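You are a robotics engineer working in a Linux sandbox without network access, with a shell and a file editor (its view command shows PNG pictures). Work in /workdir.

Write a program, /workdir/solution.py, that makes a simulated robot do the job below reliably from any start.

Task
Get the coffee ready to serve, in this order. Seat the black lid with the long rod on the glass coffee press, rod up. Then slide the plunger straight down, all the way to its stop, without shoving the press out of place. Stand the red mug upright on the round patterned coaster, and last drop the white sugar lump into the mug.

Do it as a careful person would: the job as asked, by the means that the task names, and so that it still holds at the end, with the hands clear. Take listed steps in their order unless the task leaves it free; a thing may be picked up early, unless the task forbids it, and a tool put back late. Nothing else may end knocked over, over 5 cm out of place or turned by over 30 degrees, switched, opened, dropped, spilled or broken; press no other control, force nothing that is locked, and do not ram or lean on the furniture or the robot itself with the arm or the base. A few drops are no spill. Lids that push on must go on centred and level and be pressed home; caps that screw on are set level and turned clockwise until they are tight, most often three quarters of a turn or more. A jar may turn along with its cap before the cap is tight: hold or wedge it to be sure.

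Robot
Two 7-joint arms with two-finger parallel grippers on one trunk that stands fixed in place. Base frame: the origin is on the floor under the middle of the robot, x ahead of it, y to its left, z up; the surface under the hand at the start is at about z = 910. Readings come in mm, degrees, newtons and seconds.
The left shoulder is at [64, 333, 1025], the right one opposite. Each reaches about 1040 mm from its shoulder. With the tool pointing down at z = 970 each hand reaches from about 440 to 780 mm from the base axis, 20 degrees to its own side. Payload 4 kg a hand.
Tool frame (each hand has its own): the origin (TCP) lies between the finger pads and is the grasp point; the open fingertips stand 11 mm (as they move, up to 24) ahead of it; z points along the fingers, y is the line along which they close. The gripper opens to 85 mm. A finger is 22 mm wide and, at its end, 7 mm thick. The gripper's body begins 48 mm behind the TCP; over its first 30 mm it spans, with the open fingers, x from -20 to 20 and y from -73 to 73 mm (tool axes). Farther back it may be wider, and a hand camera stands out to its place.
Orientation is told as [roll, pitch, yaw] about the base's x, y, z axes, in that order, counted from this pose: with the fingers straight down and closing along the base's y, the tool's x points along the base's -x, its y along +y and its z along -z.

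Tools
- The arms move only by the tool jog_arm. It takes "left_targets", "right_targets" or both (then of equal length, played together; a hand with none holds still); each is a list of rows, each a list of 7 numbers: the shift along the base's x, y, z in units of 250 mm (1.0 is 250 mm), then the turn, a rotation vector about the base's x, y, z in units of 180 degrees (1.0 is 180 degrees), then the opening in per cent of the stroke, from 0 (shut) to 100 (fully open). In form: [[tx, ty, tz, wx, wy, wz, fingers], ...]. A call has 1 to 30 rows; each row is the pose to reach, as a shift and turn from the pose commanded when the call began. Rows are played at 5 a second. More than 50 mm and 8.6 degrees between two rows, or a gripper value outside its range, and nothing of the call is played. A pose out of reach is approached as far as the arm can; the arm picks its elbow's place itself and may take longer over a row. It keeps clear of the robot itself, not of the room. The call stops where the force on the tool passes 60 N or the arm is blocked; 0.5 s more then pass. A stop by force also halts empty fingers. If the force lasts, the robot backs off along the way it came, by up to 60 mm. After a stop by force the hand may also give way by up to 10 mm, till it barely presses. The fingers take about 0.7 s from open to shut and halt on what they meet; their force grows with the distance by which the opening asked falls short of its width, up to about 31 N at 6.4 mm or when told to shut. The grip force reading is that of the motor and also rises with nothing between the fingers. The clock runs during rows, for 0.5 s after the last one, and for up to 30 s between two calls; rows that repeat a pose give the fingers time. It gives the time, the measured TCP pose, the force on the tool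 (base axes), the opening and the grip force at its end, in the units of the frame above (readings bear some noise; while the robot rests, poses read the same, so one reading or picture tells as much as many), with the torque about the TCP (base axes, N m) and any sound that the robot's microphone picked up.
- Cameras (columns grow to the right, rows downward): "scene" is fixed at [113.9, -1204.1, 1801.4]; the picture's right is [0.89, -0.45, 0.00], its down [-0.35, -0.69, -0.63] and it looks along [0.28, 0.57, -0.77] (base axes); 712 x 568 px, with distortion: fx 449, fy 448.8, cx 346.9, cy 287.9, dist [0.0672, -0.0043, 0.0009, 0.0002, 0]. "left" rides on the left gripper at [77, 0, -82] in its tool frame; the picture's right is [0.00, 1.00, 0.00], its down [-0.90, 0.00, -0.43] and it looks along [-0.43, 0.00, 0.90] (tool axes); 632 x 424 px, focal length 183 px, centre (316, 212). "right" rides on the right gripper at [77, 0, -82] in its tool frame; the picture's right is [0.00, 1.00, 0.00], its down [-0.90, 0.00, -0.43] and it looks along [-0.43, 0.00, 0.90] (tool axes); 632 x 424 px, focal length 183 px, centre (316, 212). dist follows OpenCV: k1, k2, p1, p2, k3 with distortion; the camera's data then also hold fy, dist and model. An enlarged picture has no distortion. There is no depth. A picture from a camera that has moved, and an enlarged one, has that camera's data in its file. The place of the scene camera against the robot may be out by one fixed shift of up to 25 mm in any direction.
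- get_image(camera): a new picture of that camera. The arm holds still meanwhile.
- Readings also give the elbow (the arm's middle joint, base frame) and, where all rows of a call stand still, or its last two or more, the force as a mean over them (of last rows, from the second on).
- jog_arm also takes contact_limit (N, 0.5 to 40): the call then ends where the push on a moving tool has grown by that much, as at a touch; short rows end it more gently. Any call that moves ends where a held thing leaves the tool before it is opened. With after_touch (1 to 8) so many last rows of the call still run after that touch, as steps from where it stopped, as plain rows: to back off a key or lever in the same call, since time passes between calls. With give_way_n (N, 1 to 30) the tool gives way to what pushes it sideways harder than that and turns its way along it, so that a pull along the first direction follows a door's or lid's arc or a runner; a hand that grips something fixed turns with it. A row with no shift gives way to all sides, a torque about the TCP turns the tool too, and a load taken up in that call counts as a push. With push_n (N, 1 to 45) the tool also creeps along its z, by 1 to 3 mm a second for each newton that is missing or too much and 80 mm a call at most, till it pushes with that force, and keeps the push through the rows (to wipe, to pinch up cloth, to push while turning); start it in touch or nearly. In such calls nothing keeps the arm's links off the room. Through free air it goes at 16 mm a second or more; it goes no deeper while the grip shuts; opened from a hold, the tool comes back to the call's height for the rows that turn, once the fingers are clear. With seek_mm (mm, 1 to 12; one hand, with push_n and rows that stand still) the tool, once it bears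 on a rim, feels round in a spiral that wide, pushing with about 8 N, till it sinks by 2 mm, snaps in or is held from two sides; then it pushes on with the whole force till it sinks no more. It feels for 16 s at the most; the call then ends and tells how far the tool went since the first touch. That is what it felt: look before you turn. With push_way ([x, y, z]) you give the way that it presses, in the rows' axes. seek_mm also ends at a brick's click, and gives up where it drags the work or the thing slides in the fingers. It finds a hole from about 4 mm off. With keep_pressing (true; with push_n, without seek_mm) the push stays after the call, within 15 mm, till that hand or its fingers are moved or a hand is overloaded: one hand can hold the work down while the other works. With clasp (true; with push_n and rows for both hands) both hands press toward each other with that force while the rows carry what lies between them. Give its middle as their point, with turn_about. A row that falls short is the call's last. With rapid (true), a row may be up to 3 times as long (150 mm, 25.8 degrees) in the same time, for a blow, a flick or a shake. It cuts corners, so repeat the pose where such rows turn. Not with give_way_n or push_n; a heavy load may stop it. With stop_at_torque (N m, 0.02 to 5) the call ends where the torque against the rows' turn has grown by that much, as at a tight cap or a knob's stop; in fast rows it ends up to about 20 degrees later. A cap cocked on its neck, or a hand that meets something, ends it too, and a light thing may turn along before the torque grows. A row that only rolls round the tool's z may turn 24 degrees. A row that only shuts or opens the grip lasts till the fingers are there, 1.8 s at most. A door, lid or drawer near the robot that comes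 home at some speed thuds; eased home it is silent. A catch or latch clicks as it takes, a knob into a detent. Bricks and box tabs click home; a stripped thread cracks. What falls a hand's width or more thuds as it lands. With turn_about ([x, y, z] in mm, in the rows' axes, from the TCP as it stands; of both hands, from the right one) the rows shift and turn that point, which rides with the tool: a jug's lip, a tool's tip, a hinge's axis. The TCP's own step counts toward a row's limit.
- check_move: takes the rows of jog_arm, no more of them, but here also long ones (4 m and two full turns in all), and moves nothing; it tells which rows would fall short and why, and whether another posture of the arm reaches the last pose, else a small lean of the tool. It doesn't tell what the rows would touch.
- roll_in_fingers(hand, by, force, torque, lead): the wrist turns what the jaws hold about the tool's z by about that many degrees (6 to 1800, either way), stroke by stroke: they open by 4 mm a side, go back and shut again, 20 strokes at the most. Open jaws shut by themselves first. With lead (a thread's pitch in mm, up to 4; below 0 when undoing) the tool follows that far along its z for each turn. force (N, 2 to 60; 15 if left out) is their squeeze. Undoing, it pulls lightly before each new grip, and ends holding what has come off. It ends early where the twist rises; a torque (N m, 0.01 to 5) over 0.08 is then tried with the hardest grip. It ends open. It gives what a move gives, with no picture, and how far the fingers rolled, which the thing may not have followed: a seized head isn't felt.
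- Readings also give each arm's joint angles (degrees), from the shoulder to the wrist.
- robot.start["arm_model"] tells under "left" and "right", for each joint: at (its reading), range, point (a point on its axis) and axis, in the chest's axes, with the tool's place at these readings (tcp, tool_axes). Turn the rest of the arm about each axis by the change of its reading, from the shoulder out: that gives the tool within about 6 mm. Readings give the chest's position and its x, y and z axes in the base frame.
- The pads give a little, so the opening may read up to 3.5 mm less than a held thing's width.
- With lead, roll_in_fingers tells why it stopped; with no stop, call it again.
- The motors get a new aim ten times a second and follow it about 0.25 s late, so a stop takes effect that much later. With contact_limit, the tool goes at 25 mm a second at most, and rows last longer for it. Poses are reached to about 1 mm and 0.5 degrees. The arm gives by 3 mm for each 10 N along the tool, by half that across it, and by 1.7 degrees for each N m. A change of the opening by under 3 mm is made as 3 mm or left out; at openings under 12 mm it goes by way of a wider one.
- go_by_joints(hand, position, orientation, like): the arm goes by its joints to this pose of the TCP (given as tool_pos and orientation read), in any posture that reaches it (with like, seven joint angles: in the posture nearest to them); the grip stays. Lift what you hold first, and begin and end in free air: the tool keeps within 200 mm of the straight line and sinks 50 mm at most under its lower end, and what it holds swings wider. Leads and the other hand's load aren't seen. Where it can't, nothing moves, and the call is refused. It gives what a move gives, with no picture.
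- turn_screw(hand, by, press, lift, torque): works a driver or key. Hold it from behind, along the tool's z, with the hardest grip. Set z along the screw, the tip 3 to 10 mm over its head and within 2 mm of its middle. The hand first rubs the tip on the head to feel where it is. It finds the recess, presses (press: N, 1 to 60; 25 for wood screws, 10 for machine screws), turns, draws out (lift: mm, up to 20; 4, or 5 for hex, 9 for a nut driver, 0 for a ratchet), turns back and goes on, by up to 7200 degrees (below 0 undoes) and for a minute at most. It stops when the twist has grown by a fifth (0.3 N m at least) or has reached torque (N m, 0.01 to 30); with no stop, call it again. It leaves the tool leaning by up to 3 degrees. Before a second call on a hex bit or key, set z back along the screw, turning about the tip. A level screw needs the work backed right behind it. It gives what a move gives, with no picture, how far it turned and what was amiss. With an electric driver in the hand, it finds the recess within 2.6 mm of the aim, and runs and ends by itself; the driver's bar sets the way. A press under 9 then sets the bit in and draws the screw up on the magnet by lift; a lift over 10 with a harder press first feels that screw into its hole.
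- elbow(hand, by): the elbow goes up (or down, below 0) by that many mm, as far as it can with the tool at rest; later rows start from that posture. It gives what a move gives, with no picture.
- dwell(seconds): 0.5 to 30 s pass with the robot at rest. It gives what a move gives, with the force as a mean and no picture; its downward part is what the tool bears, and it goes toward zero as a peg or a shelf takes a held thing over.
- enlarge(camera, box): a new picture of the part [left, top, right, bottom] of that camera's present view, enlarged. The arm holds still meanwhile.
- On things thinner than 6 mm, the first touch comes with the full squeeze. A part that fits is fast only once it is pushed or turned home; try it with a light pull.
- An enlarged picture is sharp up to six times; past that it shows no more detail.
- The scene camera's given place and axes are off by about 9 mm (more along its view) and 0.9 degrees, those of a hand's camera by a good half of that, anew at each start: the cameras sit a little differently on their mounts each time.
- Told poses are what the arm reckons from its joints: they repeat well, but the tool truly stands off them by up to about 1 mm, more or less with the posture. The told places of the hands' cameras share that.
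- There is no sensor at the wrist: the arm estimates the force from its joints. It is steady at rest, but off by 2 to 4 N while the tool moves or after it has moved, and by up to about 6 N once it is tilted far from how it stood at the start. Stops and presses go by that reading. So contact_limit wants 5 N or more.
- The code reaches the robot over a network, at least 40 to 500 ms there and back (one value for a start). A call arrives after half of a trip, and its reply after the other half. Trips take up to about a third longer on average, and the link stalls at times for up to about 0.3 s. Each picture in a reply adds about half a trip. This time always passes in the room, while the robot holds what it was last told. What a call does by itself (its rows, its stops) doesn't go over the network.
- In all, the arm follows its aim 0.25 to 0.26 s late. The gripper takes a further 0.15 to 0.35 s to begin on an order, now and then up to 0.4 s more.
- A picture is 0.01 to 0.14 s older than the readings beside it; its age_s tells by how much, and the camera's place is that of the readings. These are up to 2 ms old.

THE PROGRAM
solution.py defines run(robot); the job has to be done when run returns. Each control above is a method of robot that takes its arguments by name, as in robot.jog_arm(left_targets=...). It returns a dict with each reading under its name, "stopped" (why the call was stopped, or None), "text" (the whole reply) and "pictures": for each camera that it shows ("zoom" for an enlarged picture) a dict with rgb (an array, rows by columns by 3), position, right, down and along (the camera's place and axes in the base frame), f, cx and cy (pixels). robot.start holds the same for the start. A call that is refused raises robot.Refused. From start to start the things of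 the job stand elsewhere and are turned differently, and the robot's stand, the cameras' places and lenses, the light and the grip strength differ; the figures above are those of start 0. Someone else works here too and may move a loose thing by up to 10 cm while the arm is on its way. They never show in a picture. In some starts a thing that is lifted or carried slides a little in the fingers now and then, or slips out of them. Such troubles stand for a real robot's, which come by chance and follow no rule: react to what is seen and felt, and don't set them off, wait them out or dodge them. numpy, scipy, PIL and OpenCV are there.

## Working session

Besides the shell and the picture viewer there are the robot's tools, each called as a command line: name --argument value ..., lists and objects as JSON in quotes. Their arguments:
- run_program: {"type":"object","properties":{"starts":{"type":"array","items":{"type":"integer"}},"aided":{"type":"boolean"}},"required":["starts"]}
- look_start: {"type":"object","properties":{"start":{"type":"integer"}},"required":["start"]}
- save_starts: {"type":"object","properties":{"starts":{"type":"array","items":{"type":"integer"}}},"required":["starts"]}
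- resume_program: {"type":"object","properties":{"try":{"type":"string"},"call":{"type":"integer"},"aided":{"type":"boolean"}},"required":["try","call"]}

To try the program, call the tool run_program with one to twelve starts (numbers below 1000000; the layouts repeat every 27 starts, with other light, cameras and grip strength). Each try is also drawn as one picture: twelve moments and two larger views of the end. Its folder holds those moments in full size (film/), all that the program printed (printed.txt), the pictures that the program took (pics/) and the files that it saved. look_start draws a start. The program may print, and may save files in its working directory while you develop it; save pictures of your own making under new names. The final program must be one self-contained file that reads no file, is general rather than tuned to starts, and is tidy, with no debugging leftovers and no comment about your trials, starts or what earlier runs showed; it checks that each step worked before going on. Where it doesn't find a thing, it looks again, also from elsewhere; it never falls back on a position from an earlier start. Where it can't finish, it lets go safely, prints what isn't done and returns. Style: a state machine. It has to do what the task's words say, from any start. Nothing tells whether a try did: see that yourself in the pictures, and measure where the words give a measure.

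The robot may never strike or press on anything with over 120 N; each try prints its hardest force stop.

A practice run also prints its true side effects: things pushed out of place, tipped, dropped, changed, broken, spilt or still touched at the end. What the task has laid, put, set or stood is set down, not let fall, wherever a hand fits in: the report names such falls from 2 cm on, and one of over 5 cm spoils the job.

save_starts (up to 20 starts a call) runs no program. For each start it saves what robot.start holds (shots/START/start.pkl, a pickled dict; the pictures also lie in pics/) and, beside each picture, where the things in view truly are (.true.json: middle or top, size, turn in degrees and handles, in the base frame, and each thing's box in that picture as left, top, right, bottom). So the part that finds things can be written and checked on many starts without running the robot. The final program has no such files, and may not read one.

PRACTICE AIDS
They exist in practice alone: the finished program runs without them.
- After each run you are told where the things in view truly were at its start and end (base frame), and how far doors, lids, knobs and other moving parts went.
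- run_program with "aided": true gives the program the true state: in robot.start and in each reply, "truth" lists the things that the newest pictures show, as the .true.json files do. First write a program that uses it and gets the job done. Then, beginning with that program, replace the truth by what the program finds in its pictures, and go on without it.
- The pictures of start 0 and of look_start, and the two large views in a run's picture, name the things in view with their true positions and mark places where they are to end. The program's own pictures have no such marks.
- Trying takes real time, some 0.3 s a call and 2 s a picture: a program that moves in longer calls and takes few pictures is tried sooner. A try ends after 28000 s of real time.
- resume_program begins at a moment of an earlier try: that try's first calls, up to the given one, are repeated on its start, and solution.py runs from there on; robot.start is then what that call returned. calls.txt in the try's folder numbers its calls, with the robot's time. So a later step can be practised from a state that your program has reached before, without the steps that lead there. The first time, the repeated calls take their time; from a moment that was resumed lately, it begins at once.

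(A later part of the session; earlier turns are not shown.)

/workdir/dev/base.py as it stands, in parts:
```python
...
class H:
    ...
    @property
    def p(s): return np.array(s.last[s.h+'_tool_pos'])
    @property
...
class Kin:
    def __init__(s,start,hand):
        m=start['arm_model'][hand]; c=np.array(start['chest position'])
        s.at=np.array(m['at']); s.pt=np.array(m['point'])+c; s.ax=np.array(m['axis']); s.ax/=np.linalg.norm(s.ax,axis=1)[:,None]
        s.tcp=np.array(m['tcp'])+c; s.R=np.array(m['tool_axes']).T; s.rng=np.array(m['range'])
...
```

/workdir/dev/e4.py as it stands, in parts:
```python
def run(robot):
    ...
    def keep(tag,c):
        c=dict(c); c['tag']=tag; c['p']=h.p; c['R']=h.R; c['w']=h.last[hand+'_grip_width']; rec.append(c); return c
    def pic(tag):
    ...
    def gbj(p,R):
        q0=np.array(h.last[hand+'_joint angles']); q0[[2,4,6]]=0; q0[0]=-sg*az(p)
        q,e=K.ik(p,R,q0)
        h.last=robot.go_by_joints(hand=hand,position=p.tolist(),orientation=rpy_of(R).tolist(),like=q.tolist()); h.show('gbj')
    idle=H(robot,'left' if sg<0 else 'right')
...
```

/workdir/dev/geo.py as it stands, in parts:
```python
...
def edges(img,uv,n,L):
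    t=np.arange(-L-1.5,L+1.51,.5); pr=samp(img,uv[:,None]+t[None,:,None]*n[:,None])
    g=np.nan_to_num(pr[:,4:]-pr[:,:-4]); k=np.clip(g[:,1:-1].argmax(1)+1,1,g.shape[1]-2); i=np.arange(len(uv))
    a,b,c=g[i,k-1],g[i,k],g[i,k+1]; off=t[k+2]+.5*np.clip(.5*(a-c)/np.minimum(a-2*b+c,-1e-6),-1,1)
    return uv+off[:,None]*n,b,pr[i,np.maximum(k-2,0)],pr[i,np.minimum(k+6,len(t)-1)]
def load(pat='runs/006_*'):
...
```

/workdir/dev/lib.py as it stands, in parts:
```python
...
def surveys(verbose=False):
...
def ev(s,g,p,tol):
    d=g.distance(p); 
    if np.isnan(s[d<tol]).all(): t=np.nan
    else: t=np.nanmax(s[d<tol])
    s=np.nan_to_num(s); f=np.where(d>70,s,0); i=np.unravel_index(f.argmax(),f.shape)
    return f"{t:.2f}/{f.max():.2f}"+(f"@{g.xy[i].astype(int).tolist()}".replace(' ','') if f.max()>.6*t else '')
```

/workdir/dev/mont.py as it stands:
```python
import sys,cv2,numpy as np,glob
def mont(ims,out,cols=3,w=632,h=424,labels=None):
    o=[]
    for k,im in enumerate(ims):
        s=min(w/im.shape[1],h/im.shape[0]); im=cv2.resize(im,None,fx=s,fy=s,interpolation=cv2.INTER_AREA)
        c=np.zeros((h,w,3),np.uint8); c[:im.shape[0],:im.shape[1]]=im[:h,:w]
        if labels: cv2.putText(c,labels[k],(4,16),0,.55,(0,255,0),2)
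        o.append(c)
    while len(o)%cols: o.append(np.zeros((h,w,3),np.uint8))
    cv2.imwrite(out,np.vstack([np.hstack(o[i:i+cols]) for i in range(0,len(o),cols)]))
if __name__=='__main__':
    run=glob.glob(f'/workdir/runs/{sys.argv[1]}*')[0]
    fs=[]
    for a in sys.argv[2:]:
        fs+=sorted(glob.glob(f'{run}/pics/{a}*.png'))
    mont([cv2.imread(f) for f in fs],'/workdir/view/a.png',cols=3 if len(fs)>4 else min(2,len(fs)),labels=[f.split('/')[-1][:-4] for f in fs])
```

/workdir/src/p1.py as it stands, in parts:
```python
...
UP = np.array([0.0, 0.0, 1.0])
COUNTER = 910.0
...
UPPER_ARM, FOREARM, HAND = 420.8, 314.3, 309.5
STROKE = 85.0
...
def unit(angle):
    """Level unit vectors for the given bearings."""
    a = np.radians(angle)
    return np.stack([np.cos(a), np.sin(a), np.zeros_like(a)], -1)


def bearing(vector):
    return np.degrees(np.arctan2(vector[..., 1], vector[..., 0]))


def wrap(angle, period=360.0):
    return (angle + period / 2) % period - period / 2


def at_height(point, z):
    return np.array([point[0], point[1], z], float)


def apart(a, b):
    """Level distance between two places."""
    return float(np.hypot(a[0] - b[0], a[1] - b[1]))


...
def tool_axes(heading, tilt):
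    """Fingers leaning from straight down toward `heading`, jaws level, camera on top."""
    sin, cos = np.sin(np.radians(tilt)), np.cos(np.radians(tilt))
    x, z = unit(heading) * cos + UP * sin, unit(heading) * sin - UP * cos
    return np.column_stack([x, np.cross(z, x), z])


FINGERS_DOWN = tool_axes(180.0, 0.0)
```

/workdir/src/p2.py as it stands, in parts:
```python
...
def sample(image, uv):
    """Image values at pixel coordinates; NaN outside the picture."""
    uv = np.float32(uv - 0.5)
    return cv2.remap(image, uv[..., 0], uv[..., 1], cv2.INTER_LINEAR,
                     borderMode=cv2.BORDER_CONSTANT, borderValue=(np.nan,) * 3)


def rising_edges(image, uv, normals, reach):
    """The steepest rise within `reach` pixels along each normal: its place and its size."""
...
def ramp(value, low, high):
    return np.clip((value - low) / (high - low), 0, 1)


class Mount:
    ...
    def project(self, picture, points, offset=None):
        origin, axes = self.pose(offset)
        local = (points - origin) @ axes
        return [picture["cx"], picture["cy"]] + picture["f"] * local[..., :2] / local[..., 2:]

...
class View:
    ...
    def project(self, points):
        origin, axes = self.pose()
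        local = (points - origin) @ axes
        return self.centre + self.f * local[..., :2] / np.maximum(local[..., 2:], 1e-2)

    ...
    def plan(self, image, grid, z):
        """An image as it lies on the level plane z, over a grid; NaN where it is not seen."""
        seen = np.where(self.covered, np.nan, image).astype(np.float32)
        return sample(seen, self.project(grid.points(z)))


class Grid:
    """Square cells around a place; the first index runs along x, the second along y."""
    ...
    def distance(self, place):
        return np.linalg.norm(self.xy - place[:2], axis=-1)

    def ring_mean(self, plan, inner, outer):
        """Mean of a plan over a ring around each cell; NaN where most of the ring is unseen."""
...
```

View /workdir/view/a.png

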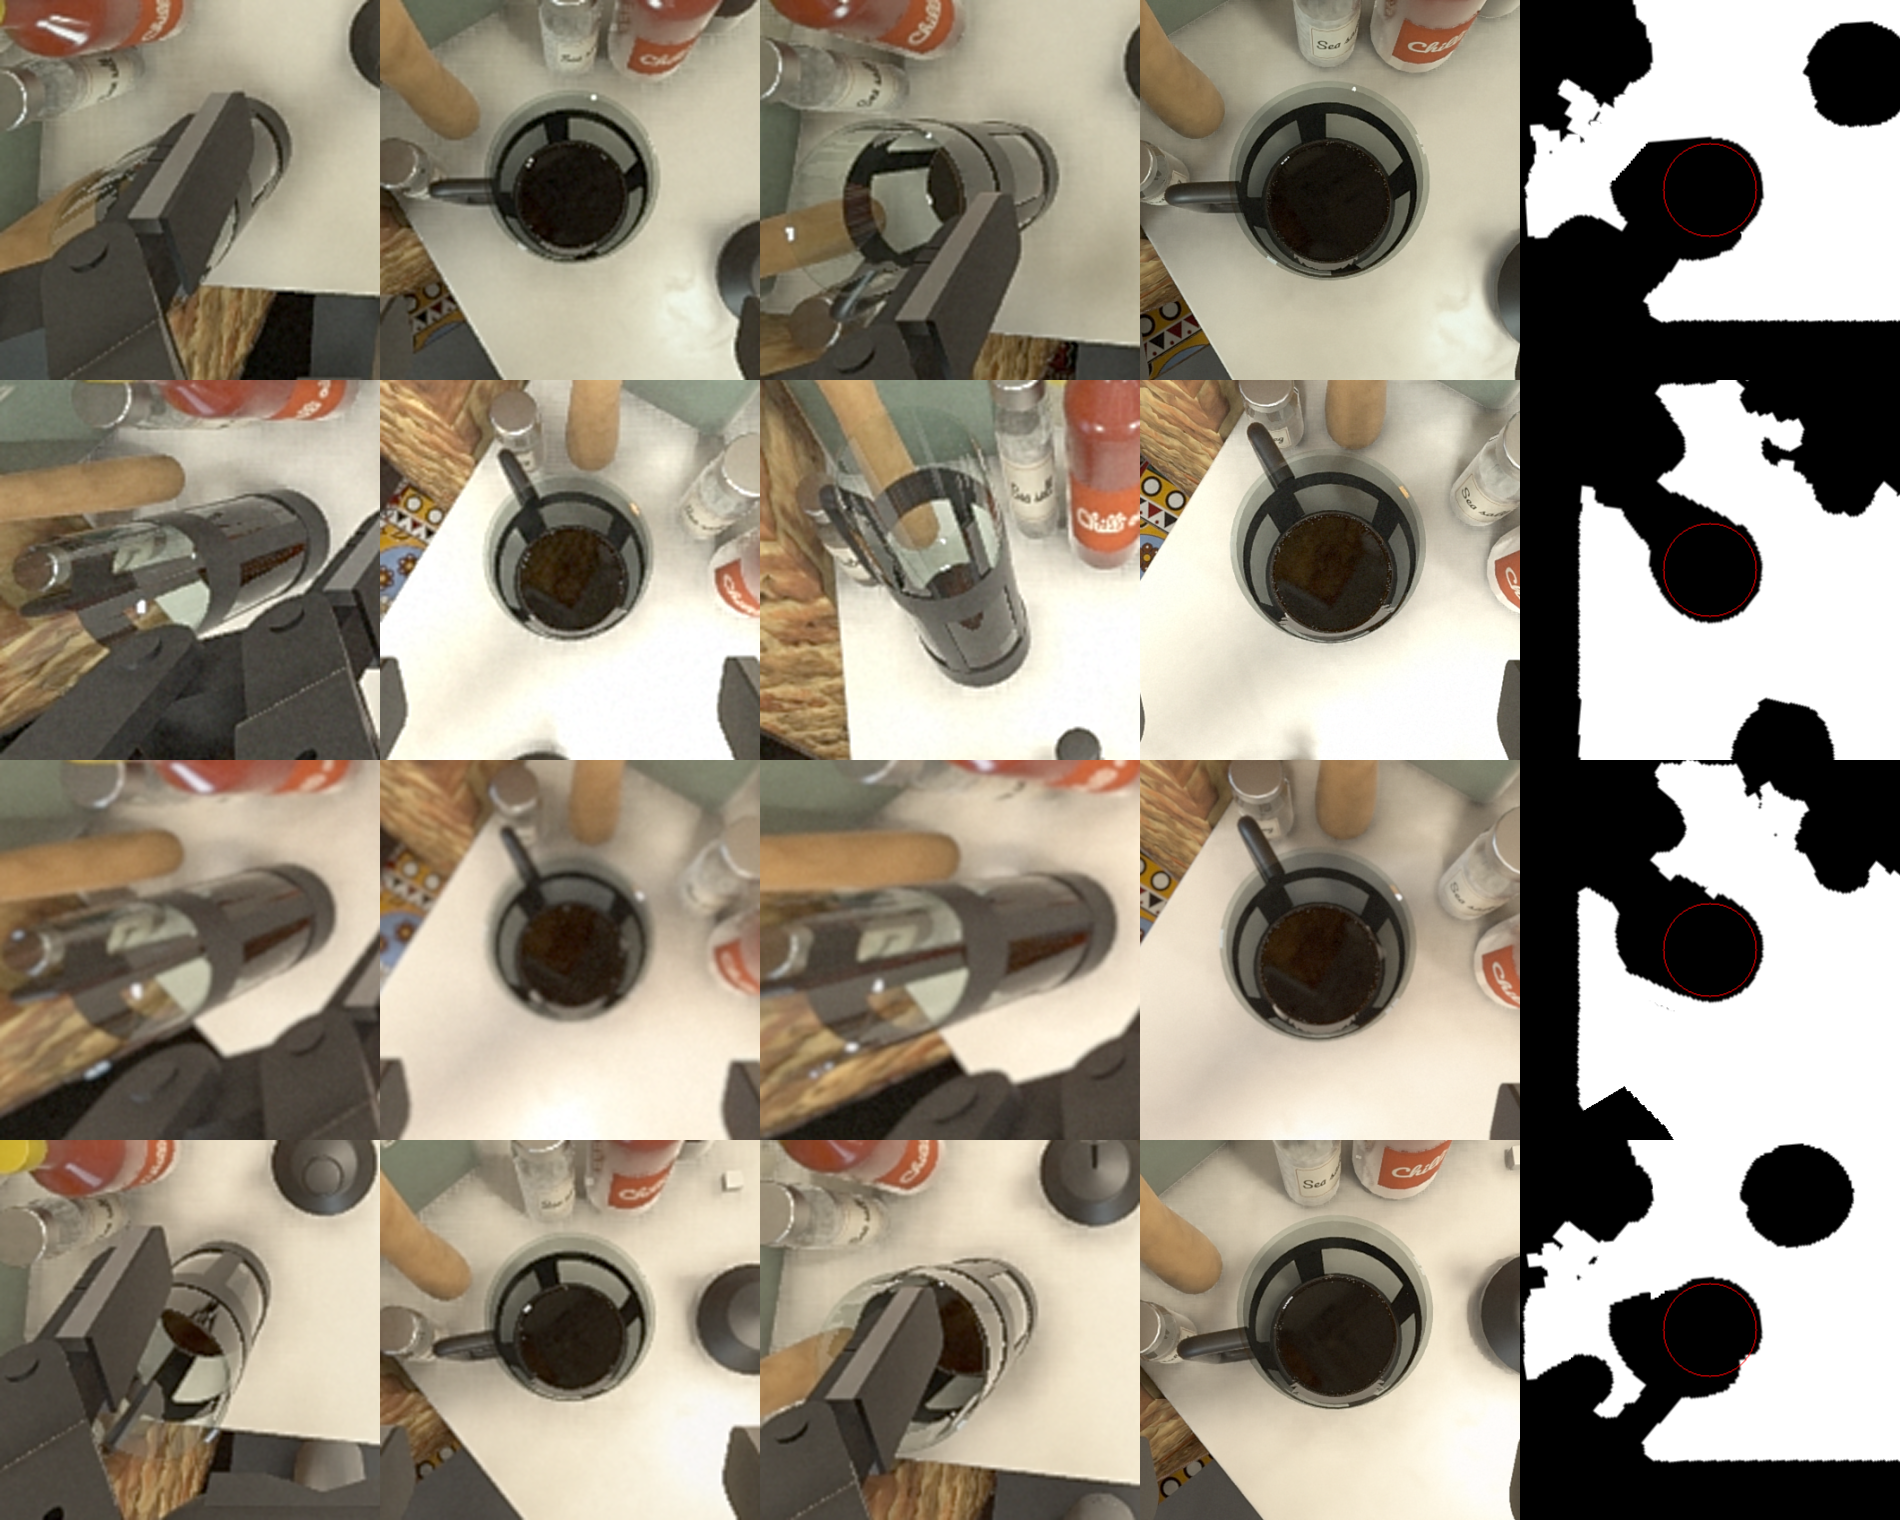

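```bash
cd /workdir; cat > src/p3.py <<'E'

# ------------------------------------------------------------------ finding things
# A *_score function rates every cell of a grid from 0 to 1 as the place of that thing.

def darkness(view):
    return ramp(view.light, 0.55, 0.35) * ramp(view.red, 0.4, 0.25)


def mug_colour(view):
    return ramp(view.red, 0.1, 0.25) * ramp(view.yellow - 0.45 * view.red, 0.06, 0.0)


def over_views(scores):
    """Mean over the views that show a cell, a little lower where few of them do."""
    return np.nansum(scores, 0) / (np.isfinite(scores).sum(0) + 0.05 * len(scores))


def bare_in_any(views, grid):
    return np.max([np.nan_to_num(view.plan(view.bare, grid, COUNTER)) for view in views], 0)


def lid_score(views, grid):
    z, scores = COUNTER + LID_BRIM, []
    for view in views:
        dark = view.plan(darkness(view), grid, z)
        halo = grid.ring_mean(view.plan(view.bare, grid, z), 58, 68)
        scores.append(ramp(grid.ring_mean(dark, 0, 45), 0.5, 0.95) * ramp(halo, 0.2, 0.7)
                      * ramp(grid.ring_mean(dark, 56, 72), 0.55, 0.2))
    return over_views(scores)


def press_score(views, grid):
    """The glass looks different from every side, but it always hides a round patch."""
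    bare = bare_in_any(views, grid)
    grey = over_views([grid.ring_mean(view.plan(ramp(view.red, 0.25, 0.12), grid, z), 0, 36)
                       for view in views for z in (COUNTER + 15, COUNTER + 60)])
    tall = over_views([grid.ring_mean(view.plan(1 - view.bare, grid, COUNTER + 115), 0, 40)
                       for view in views])
    hugged = grid.ring_mean(bare, 53, 59) - 3 * grid.ring_mean(bare, 0, 46)
    return ramp(hugged, 0.1, 0.7) * ramp(grey, 0.5, 0.8) * ramp(tall, 0.5, 0.8)


def mug_score(views, grid):
    z, scores = COUNTER + MUG_HEIGHT, []
    for view in views:
        red = cv2.dilate(mug_colour(view), np.ones((3, 3)))
        pale = ramp(view.red, 0.25, 0.12) * ramp(view.light, 0.12, 0.25)
        rim = grid.ring_mean(view.plan(red, grid, z), 36, 42)
        inside = grid.ring_mean(view.plan(pale, grid, z), 0, 32)
        halo = grid.ring_mean(view.plan(view.bare, grid, z), 50, 80)
        scores.append(ramp(rim, 0.3, 0.9) * ramp(inside, 0.6, 0.95) * ramp(halo, 0.02, 0.25))
    return over_views(scores)


def coaster_score(views, grid):
    """A flower: a pink heart within orange petals within a pale border."""
    z, scores = COUNTER + COASTER_HEIGHT, []
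    for view in views:
        red, yellow = view.plan(view.red, grid, z), view.plan(view.yellow, grid, z)
        heart = grid.ring_mean(red - yellow, 0, 9) - grid.ring_mean(red - yellow, 16, 25)
        petals = grid.ring_mean(red + yellow, 14, 25) - grid.ring_mean(red + yellow, 38, 44)
        halo = grid.ring_mean(view.plan(view.bare, grid, z), 56, 68)
        scores.append(ramp(heart, 0.02, 0.2) * ramp(petals, 0.05, 0.3) * ramp(halo, 0.1, 0.6))
    return over_views(scores)


def sugar_score(views, grid):
    """A small pale spot within its own shade."""
    z, scores = COUNTER + SUGAR_HEIGHT, []
    for view in views:
        light = view.plan(np.log(view.light + 0.05), grid, z)
        spot = grid.ring_mean(light, 0, 7) - grid.ring_mean(light, 10, 14)
        other = np.maximum(darkness(view), ramp(np.abs(view.red) + np.abs(view.yellow), 0.1, 0.2))
        clean = ramp(grid.ring_mean(view.plan(other, grid, z), 0, 16), 0.15, 0.04)
        scores.append(ramp(spot, 0.0, 0.15) * clean)
    return over_views(scores) * ramp(grid.ring_mean(bare_in_any(views, grid), 16, 26), 0.5, 0.8)


def peaks(score, grid, least, count=3):
    """The best places of a score map, best first and well apart."""
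    score, places = np.nan_to_num(score), []
    while len(places) < count and score.max() >= least:
        near = grid.distance(grid.xy[np.unravel_index(score.argmax(), score.shape)])
        top = (near < 15) & (score > 0.9 * score.max())
        places.append(grid.xy[top].mean(0))
        score = np.where(near < 60, 0, score)
    return places


Circle = namedtuple("Circle", "centre support")


def fit_circle(view, image, centre, radius, reach, rise=0.08, any_height=False):
    """Fit a level circle across which `image` rises outward, within `reach` mm of a guess.

    Its height is kept as guessed unless `any_height` asks for it from the apparent size.
    The support is the share of the circle's unhidden part that lies on such an edge.
    """
    spokes = unit(np.arange(0.0, 360.0, 3.0))
    image = np.where(view.covered, np.nan, image).astype(np.float32)
    guess = np.array(centre, float)
    free = [1, 1, any_height]

    def outline(shift):
        uv = view.project(guess + shift * free + radius * spokes)
        outward = view.project(guess + shift * free + (radius + 1) * spokes) - uv
        scale = np.linalg.norm(outward, axis=1)
        return uv, outward / scale[:, None], scale

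    def gaps(shift):
        uv, normals, scale = outline(shift)
        return ((found - uv) * normals).sum(1) / scale * (size > rise)

    shift = np.zeros(3)
    for width in (reach, reach / 2, 1.5, 1.0):
        uv, normals, scale = outline(shift)
        found, size = rising_edges(image, uv, normals, max(1.5, round(width * np.median(scale))))
        shift = least_squares(lambda s: np.r_[gaps(s), s / 100], shift,
                              loss="cauchy", f_scale=max(0.3, width / 5)).x
    seen = np.isfinite(sample(image, uv[None])[0]).sum()
    on_edge = ((size > rise) & (np.abs(gaps(shift)) < 1.0)).sum()
    return Circle(guess + shift * free, on_edge / max(seen, 0.4 * len(spokes)))


def handle_bearing(views, mug):
    """The way that the handle points from the mug's axis."""
    bearings = np.arange(-180.0, 180.0, 2.0)
    loop = np.array([[52, 74], [60, 73], [68, 68], [73, 58], [74, 48], [73, 38], [68, 26]])
    points = at_height(mug, COUNTER) + unit(bearings)[:, None] * loop[:, :1] + UP * loop[:, 1:]
    aside = 13 * unit(bearings + 90)[:, None]
    scores = []
    for view in views:
        red = np.where(view.covered, np.nan, mug_colour(view)).astype(np.float32)
        on, left, right = (sample(red, view.project(points + k * aside)) for k in (0, 1, -1))
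        scores.append(np.nan_to_num(on - (left + right) / 2).mean(1))
    score = ndimage.gaussian_filter1d(np.mean(scores, 0), 1.5, mode="wrap")
    return bearings[score.argmax()], score.max()


Square = namedtuple("Square", "centre bearing contrast")


def fit_square(view, place, z, reach):
    """The sugar lump's top: the square whose weakest sides still show the clearest edges."""
    grid = Grid(place, reach + 14, 0.5)
    light = view.plan(np.log(view.light + 0.05), grid, z)
    light = np.where(np.isfinite(light), light, np.median(np.log(view.light + 0.05)))
    stamp = Grid((0, 0), 13, 0.5).xy
    best = Square(None, 0.0, 0.0)
    for angle in np.arange(0.0, 90.0, 4.0):
        sides = []
        for side in angle + np.arange(4) * 90:
            out, along = stamp @ unit(side)[:2] - SUGAR_WIDTH / 2, stamp @ unit(side + 90)[:2]
            kernel = -out * np.exp(-(out / 0.8) ** 2) * ramp(np.abs(along), 7, 6)
            kernel = np.where(kernel > 0, kernel / kernel.clip(0).sum(),
                              kernel / (-kernel).clip(0).sum())
            sides.append(np.abs(cv2.filter2D(light, -1, kernel)))
        score = np.sqrt(np.sqrt(np.prod(sides, 0))) * (grid.distance(place) < reach)
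        if score.max() > best.contrast:
            cell = np.unravel_index(score.argmax(), score.shape)
            best = Square(at_height(grid.xy[cell], z), angle, score.max())
    return best

E
cat > dev/v2.py <<'E'
from lib import *
SC=dict(lid=lid_score,mug=mug_score,coaster=coaster_score,press=press_score,sugar=sugar_score)
ims=[]
for n,V,P in surveys():
    sg=np.sign(P['lid'][1]); S=np.array([64,333*sg]); g=Grid(V['hub'].tool[0],700,3); ok=g.distance(S)<1070
    vs=[V[t] for t in('hub','lid','mug')]
    print(n,*[k[:2]+' '+ev(SC[k](vs,g)*ok,g,P[k],15) for k in SC])
    o=[]
    for k,tag,im,r,z in(('lid','lid','light',LID_RADIUS,927),('press','press_zoom','light',PRESS_RADIUS,1075),('mug','mug','red',MUG_BORE,1000)):
        v=V[tag]; c=fit_circle(v,getattr(v,im),at_height(P[k],z)+[3,-2,0],r,6,rise=.05); c2=fit_circle(v,getattr(v,im),at_height(P[k],z)+[3,-2,5],r,6,rise=.05,any_height=True)
        o.append(f"{k} {(c.centre-P[k])[:2].round(1)} {c.support:.2f} dz {c2.centre[2]-z:.1f}")
    b,s=handle_bearing([V['mug']],P['mug']); b2,s2=handle_bearing(vs,P['mug']); t=time.time()
    q=fit_square(V['sugar_zoom'],P['sugar'],922,20); q2=fit_square(V['sugar_zoom'],P['sugar']+[35,0,0],922,15)
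    print('   ',*o,f"h {wrap(b-P['mug_yaw']):.0f} {s:.2f} {wrap(b2-P['mug_yaw']):.0f} {s2:.2f} su {(q.centre-P['sugar'])[:2].round(1)} {wrap(q.bearing-P['sugar_yaw'],90):.0f} {q.contrast:.3f}/{q2.contrast:.3f}")
    ims.append(V['sugar_zoom'].picture['rgb'][112:312,216:416,::-1])
mont(ims,'view/a.png',cols=8,w=200,h=200)
E
python3 dev/v2.py
```

```text
start1 li 0.88/0.46 mu 0.87/0.20 co 0.95/0.21 pr 0.65/0.96@[456,364] su 0.91/0.43
    lid [ 0.5 -0.7] 0.85 dz 0.9 press [ 0.9 -1. ] 0.89 dz -0.4 mug [-0.6  0.8] 0.86 dz 3.0 h 0 0.68 0 0.53 su [ 0. -1.] 0 0.260/0.015
start10 li 0.63/0.66@[508,-296] mu 0.95/0.18 co 0.95/0.21 pr 0.89/0.62@[766,-563] su 0.55/0.34@[463,-335]
    lid [-0.   0.5] 0.88 dz -0.2 press [-1.8  1.1] 0.91 dz -0.5 mug [1.5 0.5] 0.97 dz 1.0 h -1 0.81 -1 0.69 su [0.5 1. ] 0 0.249/0.009
start11 li 0.95/0.58@[513,-304] mu 0.95/0.17 co 0.95/0.34 pr 0.83/0.98@[402,-628] su 0.55/0.50@[474,-346]
    lid [ 1.7 -0.6] 0.82 dz -3.3 press [ 1.  -1.4] 0.85 dz -7.7 mug [0.2 1.2] 0.72 dz -5.1 h 0 0.78 0 0.62 su [0.5 0.5] 1 0.324/0.017
start15 li 0.91/0.48 mu 0.86/0.14 co 0.70/0.18 pr 0.78/0.99@[441,316] su 0.94/0.63@[978,241]
    lid [ 1.6 -0.1] 0.86 dz 0.9 press [ 0.2 -0.9] 0.89 dz 0.6 mug [ 1.3 -1. ] 0.80 dz 1.5 h 2 0.67 4 0.56 su [0.5 0. ] -2 0.284/0.013
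start19 li 0.76/0.31 mu 0.95/0.28 co 0.93/0.30 pr 0.68/1.00@[537,273] su 0.49/0.58@[1011,243]
    lid [1.7 0.2] 0.87 dz 0.4 press [ 0.7 -1.1] 0.88 dz 0.4 mug [0.9 0.6] 0.83 dz -0.4 h -1 0.73 -1 0.49 su [1. 0.] -1 0.249/0.011
start2 li 0.87/0.42 mu 0.95/0.15 co 0.95/0.26 pr 0.76/0.72@[768,-566] su 0.78/0.48@[294,-992]
    lid [0.5 0.1] 0.88 dz 0.8 press [-0.  -1.1] 0.91 dz -7.0 mug [-0.5  0.3] 0.96 dz 0.9 h 0 0.81 0 0.69 su [0. 0.] -2 0.278/0.008
start25 li 0.87/0.61@[511,-298] mu 0.95/0.28 co 0.93/0.24 pr 0.87/0.73@[766,-568] su 0.54/0.51@[292,-988]
    lid [ 0.4 -0.8] 0.84 dz -3.3 press [ 0.5 -2.6] 0.92 dz -8.6 mug [-0.7  1.6] 0.75 dz -3.9 h 0 0.78 0 0.61 su [-1.5  0.5] 2 0.251/0.007
start4 li 0.92/0.29 mu 0.95/0.14 co 0.87/0.14 pr 0.74/1.00@[473,374] su 0.95/0.51
    lid [0.7 0.3] 0.87 dz -0.1 press [-0.3 -0.9] 0.89 dz -0.1 mug [0.7 1.8] 0.87 dz 1.2 h -1 0.75 -1 0.67 su [0. 0.] -1 0.296/0.009
```

View /workdir/view/a.png

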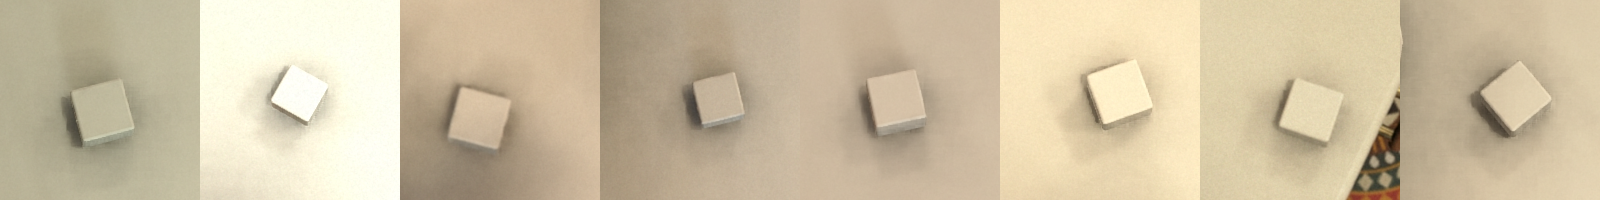

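```bash
cd /workdir; python3 - <<'E'
s=open('src/p1.py').read()
s=s.replace('''    sin, cos = np.sin(np.radians(tilt)), np.cos(np.radians(tilt))
    x, z = unit(heading) * cos + UP * sin, unit(heading) * sin - UP * cos
    return np.column_stack([x, np.cross(z, x), z])


FINGERS_DOWN = tool_axes(180.0, 0.0)
''','''    tilt = np.radians(tilt)[..., None]
    x = unit(heading) * np.cos(tilt) + UP * np.sin(tilt)
    z = unit(heading) * np.sin(tilt) - UP * np.cos(tilt)
    return np.stack([x, np.cross(z, x), z], -1)


def pose_of(place, heading, tilt):
    """A pose is [x, y, z, heading, tilt] of the tool."""
    return np.array([*place, heading, tilt], float)


def raised(pose, by):
    return pose + np.array([0, 0, by, 0, 0])


FINGERS_DOWN = tool_axes(180.0, 0.0)


class Setback(Exception):
    """A step did not work out; the message tells what was seen or felt."""
''')
open('src/p1.py','w').write(s)
s=open('src/p3.py').read()
s=s.replace('''    tall = over_views([grid.ring_mean(view.plan(1 - view.bare, grid, COUNTER + 115), 0, 40)
                       for view in views])
    hugged = grid.ring_mean(bare, 53, 59) - 3 * grid.ring_mean(bare, 0, 46)
    return ramp(hugged, 0.1, 0.7) * ramp(grey, 0.5, 0.8) * ramp(tall, 0.5, 0.8)
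''','''    low = grid.ring_mean(bare_in_any(views, grid, COUNTER + 120), 0, 44)
    hugged = grid.ring_mean(bare, 53, 59) - 3 * grid.ring_mean(bare, 0, 46)
    return ramp(hugged, 0.1, 0.7) * ramp(grey, 0.5, 0.8) * ramp(low, 0.4, 0.1)
''').replace('''def bare_in_any(views, grid):
    return np.max([np.nan_to_num(view.plan(view.bare, grid, COUNTER)) for view in views], 0)''','''def bare_in_any(views, grid, z=COUNTER):
    return np.max([np.nan_to_num(view.plan(view.bare, grid, z)) for view in views], 0)''')
open('src/p3.py','w').write(s)
E
cat > src/p4.py <<'E'

# ------------------------------------------------------------------ free space

Post = namedtuple("Post", "place radius top")


class Room:
    """How high the clutter may stand in each cell, from where bare counter was seen past it."""

    LEVELS = COUNTER + np.arange(0.0, 461.0, 10.0)

    def __init__(self, shoulder, start_places):
        self.grid = Grid(shoulder, 1150, 10)
        self.shoulder, self.start_places = shoulder, np.array(start_places)[:, :2]
        self.heights = np.full(self.grid.xy.shape[:2], np.inf)
        self.counter = np.zeros(self.heights.shape, bool)
        self.open_air = np.zeros(self.heights.shape, bool)
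        self.field = None

    def carve(self, view):
        for z in self.LEVELS[self.LEVELS < view.pose()[0][2] - 60]:
            free = view.plan(view.bare, self.grid, z) > 0.5
            self.heights[free] = np.minimum(self.heights[free], z)
        self.field = None

    def clear(self, place, radius):
        """Take a thing of the job off the map; such things are kept as posts instead."""
        self.heights[self.grid.distance(place) < radius] = COUNTER
        self.field = None

    def find_edge(self):
        """Mark the air before the counter's front edge, and beside it where the arms began."""
        labels, count = ndimage.label(self.heights == COUNTER)
        if not count:
            raise Setback("the counter is not in view")
        top = self.grid.xy[labels == np.bincount(labels[labels > 0]).argmax()]
        corners = cv2.approxPolyDP(cv2.convexHull(np.float32(top)), 15, True)[:, 0].astype(float)
        edges = []
        for a, b in zip(corners, np.roll(corners, -1, 0)):
            along = unit(bearing(b - a))[:2]
            inward = np.array([-along[1], along[0]])
            inward *= np.sign((top.mean(0) - a) @ inward)
            edges.append((apart(a, b) * (a @ inward > 0), a, along, inward))
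        _, a, along, inward = max(edges, key=lambda edge: edge[0])
        along *= np.sign((top.mean(0) - self.shoulder[:2]) @ along)
        depth = (self.grid.xy - a) @ inward
        beside = self.grid.xy @ along < (top @ along).min() + 30
        beside &= depth < ((self.start_places - a) @ inward).max() + 90
        self.open_air = (depth < 20) | beside
        self.counter = (depth > -15) & (self.grid.distance(self.shoulder) < 1070)
        self.field = None

    def gaps(self, points, posts):
        """Distance from each point to the clutter and the posts; the counter does not count."""
        if self.field is None:
            heights = np.where(self.open_air, COUNTER, self.heights)
            solid = heights[..., None] > np.maximum(self.LEVELS, COUNTER + 25)
            self.field = np.float32(ndimage.distance_transform_edt(~solid) * self.grid.cell)
        cells = (points - at_height(self.grid.corner, COUNTER)) / self.grid.cell
        gaps = ndimage.map_coordinates(self.field, np.moveaxis(cells, -1, 0), order=1,
                                       mode="nearest")
        for place, radius, top in posts:
            aside = np.linalg.norm(points[..., :2] - place[:2], axis=-1) - radius
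            gaps = np.minimum(gaps, np.hypot(aside.clip(0), (points[..., 2] - top).clip(0)))
        return gaps


# ------------------------------------------------------------------ the arm

def hand_balls(opening):
    """Balls [x, y, z, radius] in the tool frame that cover the gripper, camera and wrist."""
    half = opening / 2
    paired = [[0, half + 4, 8, 13], [0, half + 8, -14, 15], [0, 0.55 * half + 30, -42, 21],
              [0, 0.2 * half + 44, -66, 21], [0, 22, -105, 42], [45, 18, -140, 38]]
    single = [[0, 0, -78, 32], [77, 0, -82, 26], [-45, 0, -110, 18],
              [0, 0, -155, 50], [0, 0, -205, 50], [0, 0, -255, 50]]
    return np.concatenate([paired, np.array(paired) * [1, -1, 1, 1], single])


def roll_bend_roll(axes, first_small):
    """Angles about z, y and z that give these axes, with one of the two rolls within 90."""
    first, last = bearing(axes[..., :, 2]), 180 - bearing(axes[..., 2, :])
    bend = np.degrees(np.arccos(axes[..., 2, 2].clip(-1, 1)))
    flip = np.abs(wrap(first if first_small else last)) > 90
    return wrap(first + 180 * flip), np.where(flip, -bend, bend), wrap(last + 180 * flip)


class Arm:
    """One arm: its readings, its least twisted posture for a pose, and its moves."""

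    SWIVELS = np.radians(np.arange(-48.0, 49.0, 4.0))[:, None]

    def __init__(self, robot, side):
        self.robot, self.side = robot, side
        self.sign = 1 if side == "left" else -1
        self.shoulder = np.array(robot.start["chest position"]) + [64, 333 * self.sign, 0]
        self.reply = robot.start
        self.asked = STROKE

    def reading(self, name):
        return np.array(self.reply[f"{self.side}_{name}"], float)

    @property
    def place(self):
        return self.reading("tool_pos")

    @property
    def axes(self):
        angles = self.reading("orientation")
        return Rotation.from_euler("xyz", angles, degrees=True).as_matrix() @ FINGERS_DOWN

    @property
    def pose(self):
        x, y, z = self.axes.T
        return pose_of(self.place, bearing(np.cross(UP, y)), np.degrees(np.arctan2(x[2], -z[2])))

    @property
    def opening(self):
        return float(self.reading("grip_width"))

    def outward(self, place):
        return bearing(np.asarray(place)[..., :2] - self.shoulder[:2])

    def postures(self, poses):
        """Joint angles, elbows, wrists and a measure of strain (infinite if out of reach)."""
        axes = tool_axes(poses[:, 3], poses[:, 4])
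        wrist = poses[:, :3] - HAND * axes[..., 2]
        span = (wrist - self.shoulder)[:, None]
        length = np.linalg.norm(span, axis=-1, keepdims=True)
        line, aside = span / length, unit(bearing(span) + 90)
        bulge = np.cos(self.SWIVELS) * np.cross(line, aside) + np.sin(self.SWIVELS) * aside
        along = (UPPER_ARM ** 2 + length ** 2 - FOREARM ** 2) / (2 * length)
        elbow = along * line + np.sqrt((UPPER_ARM ** 2 - along ** 2).clip(1)) * bulge
        hinge = np.cross(bulge, line)
        upper, fore = (np.stack([np.cross(hinge, z), hinge, z], -1)
                       for z in (elbow / UPPER_ARM, (span - elbow) / FOREARM))
        j1, j2, j3 = roll_bend_roll(upper, first_small=False)
        j4 = np.degrees(np.arccos((upper[..., 2] * fore[..., 2]).sum(-1).clip(-1, 1)))
        j5, j6, j7 = roll_bend_roll(fore.swapaxes(-1, -2) @ (axes[:, None] * [-1, -1, 1]), True)
        best = np.arange(len(poses)), (j3 ** 2 + j5 ** 2).argmin(1)
        s = self.sign
        joints = np.stack([-s * j1, j2, s * j3, j4, s * j5, j6, s * j7], -1)[best]

        length = length.ravel()
        ahead = (span[:, 0] * unit(self.outward(poses))).sum(1)
        strain = (length - 690).clip(0) + (290 - length).clip(0) + (130 - ahead).clip(0) / 2
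        strain += (np.abs(joints[:, 5]) - 100).clip(0) + (joints[:, [2, 4]] ** 2).sum(1) / 300
        strain[(length > 727) | (length < 258) | (ahead < 60) | (np.abs(joints[:, 5]) > 112)] = np.inf
        return joints, self.shoulder + elbow[best], wrist, strain

    def jog(self, place, axes, step=25.0, rests=1, **guard):
        """Move along a straight line, easing in and out. Returns why it stopped, if it did."""
        while True:
            shift = place - self.place
            spin = Rotation.from_matrix(axes @ self.axes.T).as_rotvec(degrees=True)
            needed = 1.6 * max(np.linalg.norm(shift) / step, np.linalg.norm(spin) / 7, 0.1)
            count = int(min(np.ceil(needed), 30 - rests))
            shares = (1 - np.cos(np.pi * np.arange(1, count + 1) / count)) / 2
            shares = np.append(shares, np.ones(rests)) * min(1.0, count / needed)
            rows = [[*(share * shift / 250), *(share * spin / 180), 100 * self.asked / STROKE]
                    for share in shares]
            self.reply = self.robot.jog_arm(**{f"{self.side}_targets": np.array(rows).tolist()},
                                            **guard)
            moved = np.linalg.norm(shift) - np.linalg.norm(place - self.place)
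            if self.reply["stopped"] or count >= needed or moved < 10:
                return self.reply["stopped"]

    def move(self, pose, **how):
        stopped = self.jog(pose[:3], tool_axes(pose[3], pose[4]), **how)
        if stopped:
            raise Setback(f"a move was stopped: {stopped}")

    def settle(self, pose):
        """Move to a pose and take out what is left of the error."""
        self.move(pose, step=12.0, rests=2)
        if np.linalg.norm(self.place - pose[:3]) > 0.8:
            self.move(pose, rests=2)

    def lower(self, pose, force):
        """Move slowly toward a pose, until the tool meets `force`; tells whether it did."""
        return bool(self.jog(pose[:3], tool_axes(pose[3], pose[4]), step=8.0, contact_limit=force))

    def grip(self, opening):
        self.asked = opening
        self.jog(self.place, self.axes, rests=4)
        return self.opening

    def arrange(self, pose):
        """Go to a nearby pose by the joints if the arm has drifted from its planned posture."""
        joints = self.postures(pose[None])[0][0]
        if np.abs(joints - self.reading("joint angles")).max() > 10:
            angles = Rotation.from_matrix(tool_axes(pose[3], pose[4]) @ FINGERS_DOWN.T)
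            self.reply = self.robot.go_by_joints(
                hand=self.side, position=pose[:3].tolist(), like=joints.tolist(),
                orientation=angles.as_euler("xyz", degrees=True).tolist())
            if self.reply["stopped"]:
                raise Setback(f"a move was stopped: {self.reply['stopped']}")


class Planner:
    """Rates poses and routes by the arm's strain and its distance from everything around."""

    def __init__(self, arm, room):
        self.arm, self.room = arm, room

    def rate(self, poses, posts, balls):
        """The cost of each pose, and the least gap that the arm and its load keep there."""
        _, elbow, wrist, strain = self.arm.postures(poses)
        axes = tool_axes(poses[:, 3], poses[:, 4])
        hand = poses[:, None, :3] + balls[:, :3] @ axes.swapaxes(1, 2)
        fore = np.linspace(wrist, elbow, 6, axis=1)
        upper = np.linspace(elbow, self.arm.shoulder, 8, axis=1)[:, 1:6]
        radii = np.r_[balls[:, 3], 50, 50, 50, 50, 55, 72, 65, 58, 55, 55, 55]
        gaps = self.room.gaps(np.concatenate([hand, fore, upper], 1), posts) - radii
        crowding = ((45 - gaps).clip(0) ** 2).sum(1) / 60 + 20 * (10 - gaps).clip(0).sum(1)
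        return strain + crowding, gaps.min(1)

    def choose(self, options, posts, balls):
        """The cheapest of (cost, poses) options with its whole cost; (inf, None) if none is safe."""
        if not options:
            return np.inf, None
        poses = np.array([poses for _, poses in options])
        cost, gap = (v.reshape(poses.shape[:2]) for v in self.rate(poses.reshape(-1, 5), posts, balls))
        total = np.where(gap.min(1) > 0, [own for own, _ in options] + cost.mean(1), np.inf)
        return (total.min(), poses[total.argmin()]) if np.isfinite(total.min()) else (np.inf, None)

    def route(self, start, goal, posts, balls):
        """Waypoints to the goal: straight, or raised and drawn in toward the shoulder."""
        start, goal = start.copy(), goal.copy()
        for pose in (start, goal):
            outward = self.arm.outward(pose)
            pose[3] = outward + wrap(pose[3] - outward)
        routes = [np.linspace(start, goal, 4)]
        for early, late, rise, pull in product((0, 0.3, 0.6), (0.7, 1), (0, 60, 130, 220),
                                               (0, 70, 140, 220)):
            vias = start + np.outer([early, late], goal - start)
            vias[:, 2] = max(start[2], goal[2]) + rise
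            vias[:, :3] -= pull * unit(self.arm.outward(vias))
            routes.append(np.array([start, *vias, goal]))
        routes = np.array(routes)
        poses = np.linspace(routes[:, :-1], routes[:, 1:], 12, axis=2)
        cost, gap = (v.reshape(poses.shape[:3]) for v in self.rate(poses.reshape(-1, 5), posts, balls))
        lengths = np.linalg.norm(np.diff(routes, axis=1) * [1, 1, 1, 2, 2], axis=2)
        total = ((40 + cost.clip(0, 1e6).mean(2)) * (lengths + 1)).sum(1)
        ends = min(0, gap[0, 0, 0], gap[0, -1, -1])
        total[gap.min((1, 2)) < ends - 8] = np.inf
        cost[:, 0, 0] = 0
        total[~np.isfinite(cost).all((1, 2))] = np.inf
        if not np.isfinite(total.min()):
            raise Setback("there is no clear way for the arm")
        return routes[total.argmin()] if total.argmin() else np.array([start, goal])

E
cat > dev/k1.py <<'E'
from lib import *
import re
class R: pass
# check analytic postures against recorded joint readings
for run,side in(('runs/006_start1','left'),('runs/006_start2','right')):
    r=R(); r.start=pickle.load(open('shots/1/start.pkl','rb')); a=Arm(r,side)
    for l in open(run+'/printed.txt'):
        m=re.findall(r'\[([^\]]*)\]',l)
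        if len(m)<6: continue
        f=lambda s:np.array(eval(s)); a.reply={side+'_tool_pos':f(m[0]),side+'_orientation':f(m[1])}
        q,el=f(m[4]),f(m[5])
        if abs(q[6])>100: continue
        # use the true swivel
        best=None
        for sw in np.arange(-60,60,.5):
            a.SWIVELS=np.radians([[sw]]); J,E,W,s=a.postures(a.pose[None]); e=np.linalg.norm(E[0]-el)
            if best is None or e<best[0]: best=(e,sw,J[0])
        print(side,a.pose.round(),q,best[2].round(),round(best[0]),best[1])
E
python3 dev/k1.py | awk 'NR%2==0'
```

```text
left [ 463.  357. 1225.    4.   25.] [-4.6 -4.9 -0.2 83.6 -0.5 76.1  0.8] [-0. -5.  3. 84.  0. 76. -1.] 1 0.5
left [ 367.  357. 1200.    5.   30.] [  4.1 -22.2   4.6 102.4   4.4  69.7  -4.6] [  5. -23.   5. 102.   5.  70.  -6.] 2 5.5
left [ 814.  428. 1130.    7.   45.] [ -2.1  33.   10.7  62.5 -10.2  40.3   6.3] [-3. 33.  9. 63. -8. 40.  5.] 3 -5.5
left [ 579.  411. 1200.    8.   30.] [ 1.   7.4 12.3 78.1 -3.1 64.4  2.9] [-2.  7.  8. 78. -2. 64.  1.] 0 -1.5
left [ 580.  410. 1200.    9.   30.] [ 0.8  7.9 12.  77.2 -3.  65.4  2.6] [-2.  8.  7. 77. -2. 65.  1.] 1 -1.5
left [ 783.  319. 1130.   -1.   45.] [ 5.9 27.3  8.9 71.9 -8.7 36.1  6.3] [ 6. 27.  7. 73. -7. 36.  5.] 2 -4.0
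right [ 388. -566. 1225.  -36.   25.] [-34.6  -4.9   1.2  83.7   0.   76.    0.2] [-27.  -6.   7.  84.   1.  76.  -1.] 1 -1.5
right [ 463. -322. 1200.   30.   30.] [-17.5  -4.8  -2.6  90.3 -21.6  73.4  47.3] [-14.  -5.  -0.  91. -21.  73.  46.] 1 0.0
right [ 504. -646. 1200.  -35.   30.] [-35.3  10.6   0.5  73.8  -0.3  65.7   0.4] [-40.  10.  -6.  75.   2.  66.  -1.] 2 -1.5
right [ 345. -651. 1130.  -49.   30.] [-40.8  -5.3   7.  103.7   1.2  51.5  -1.2] [-32.  -6.  14. 104.   3.  52.  -3.] 1 -2.5
right [ 463. -840. 1200.  -52.   45.] [-47.   16.2   7.   75.6  -4.   43.5   3. ] [-50.  16.   3.  76.  -2.  43.   1.] 1 1.0
```

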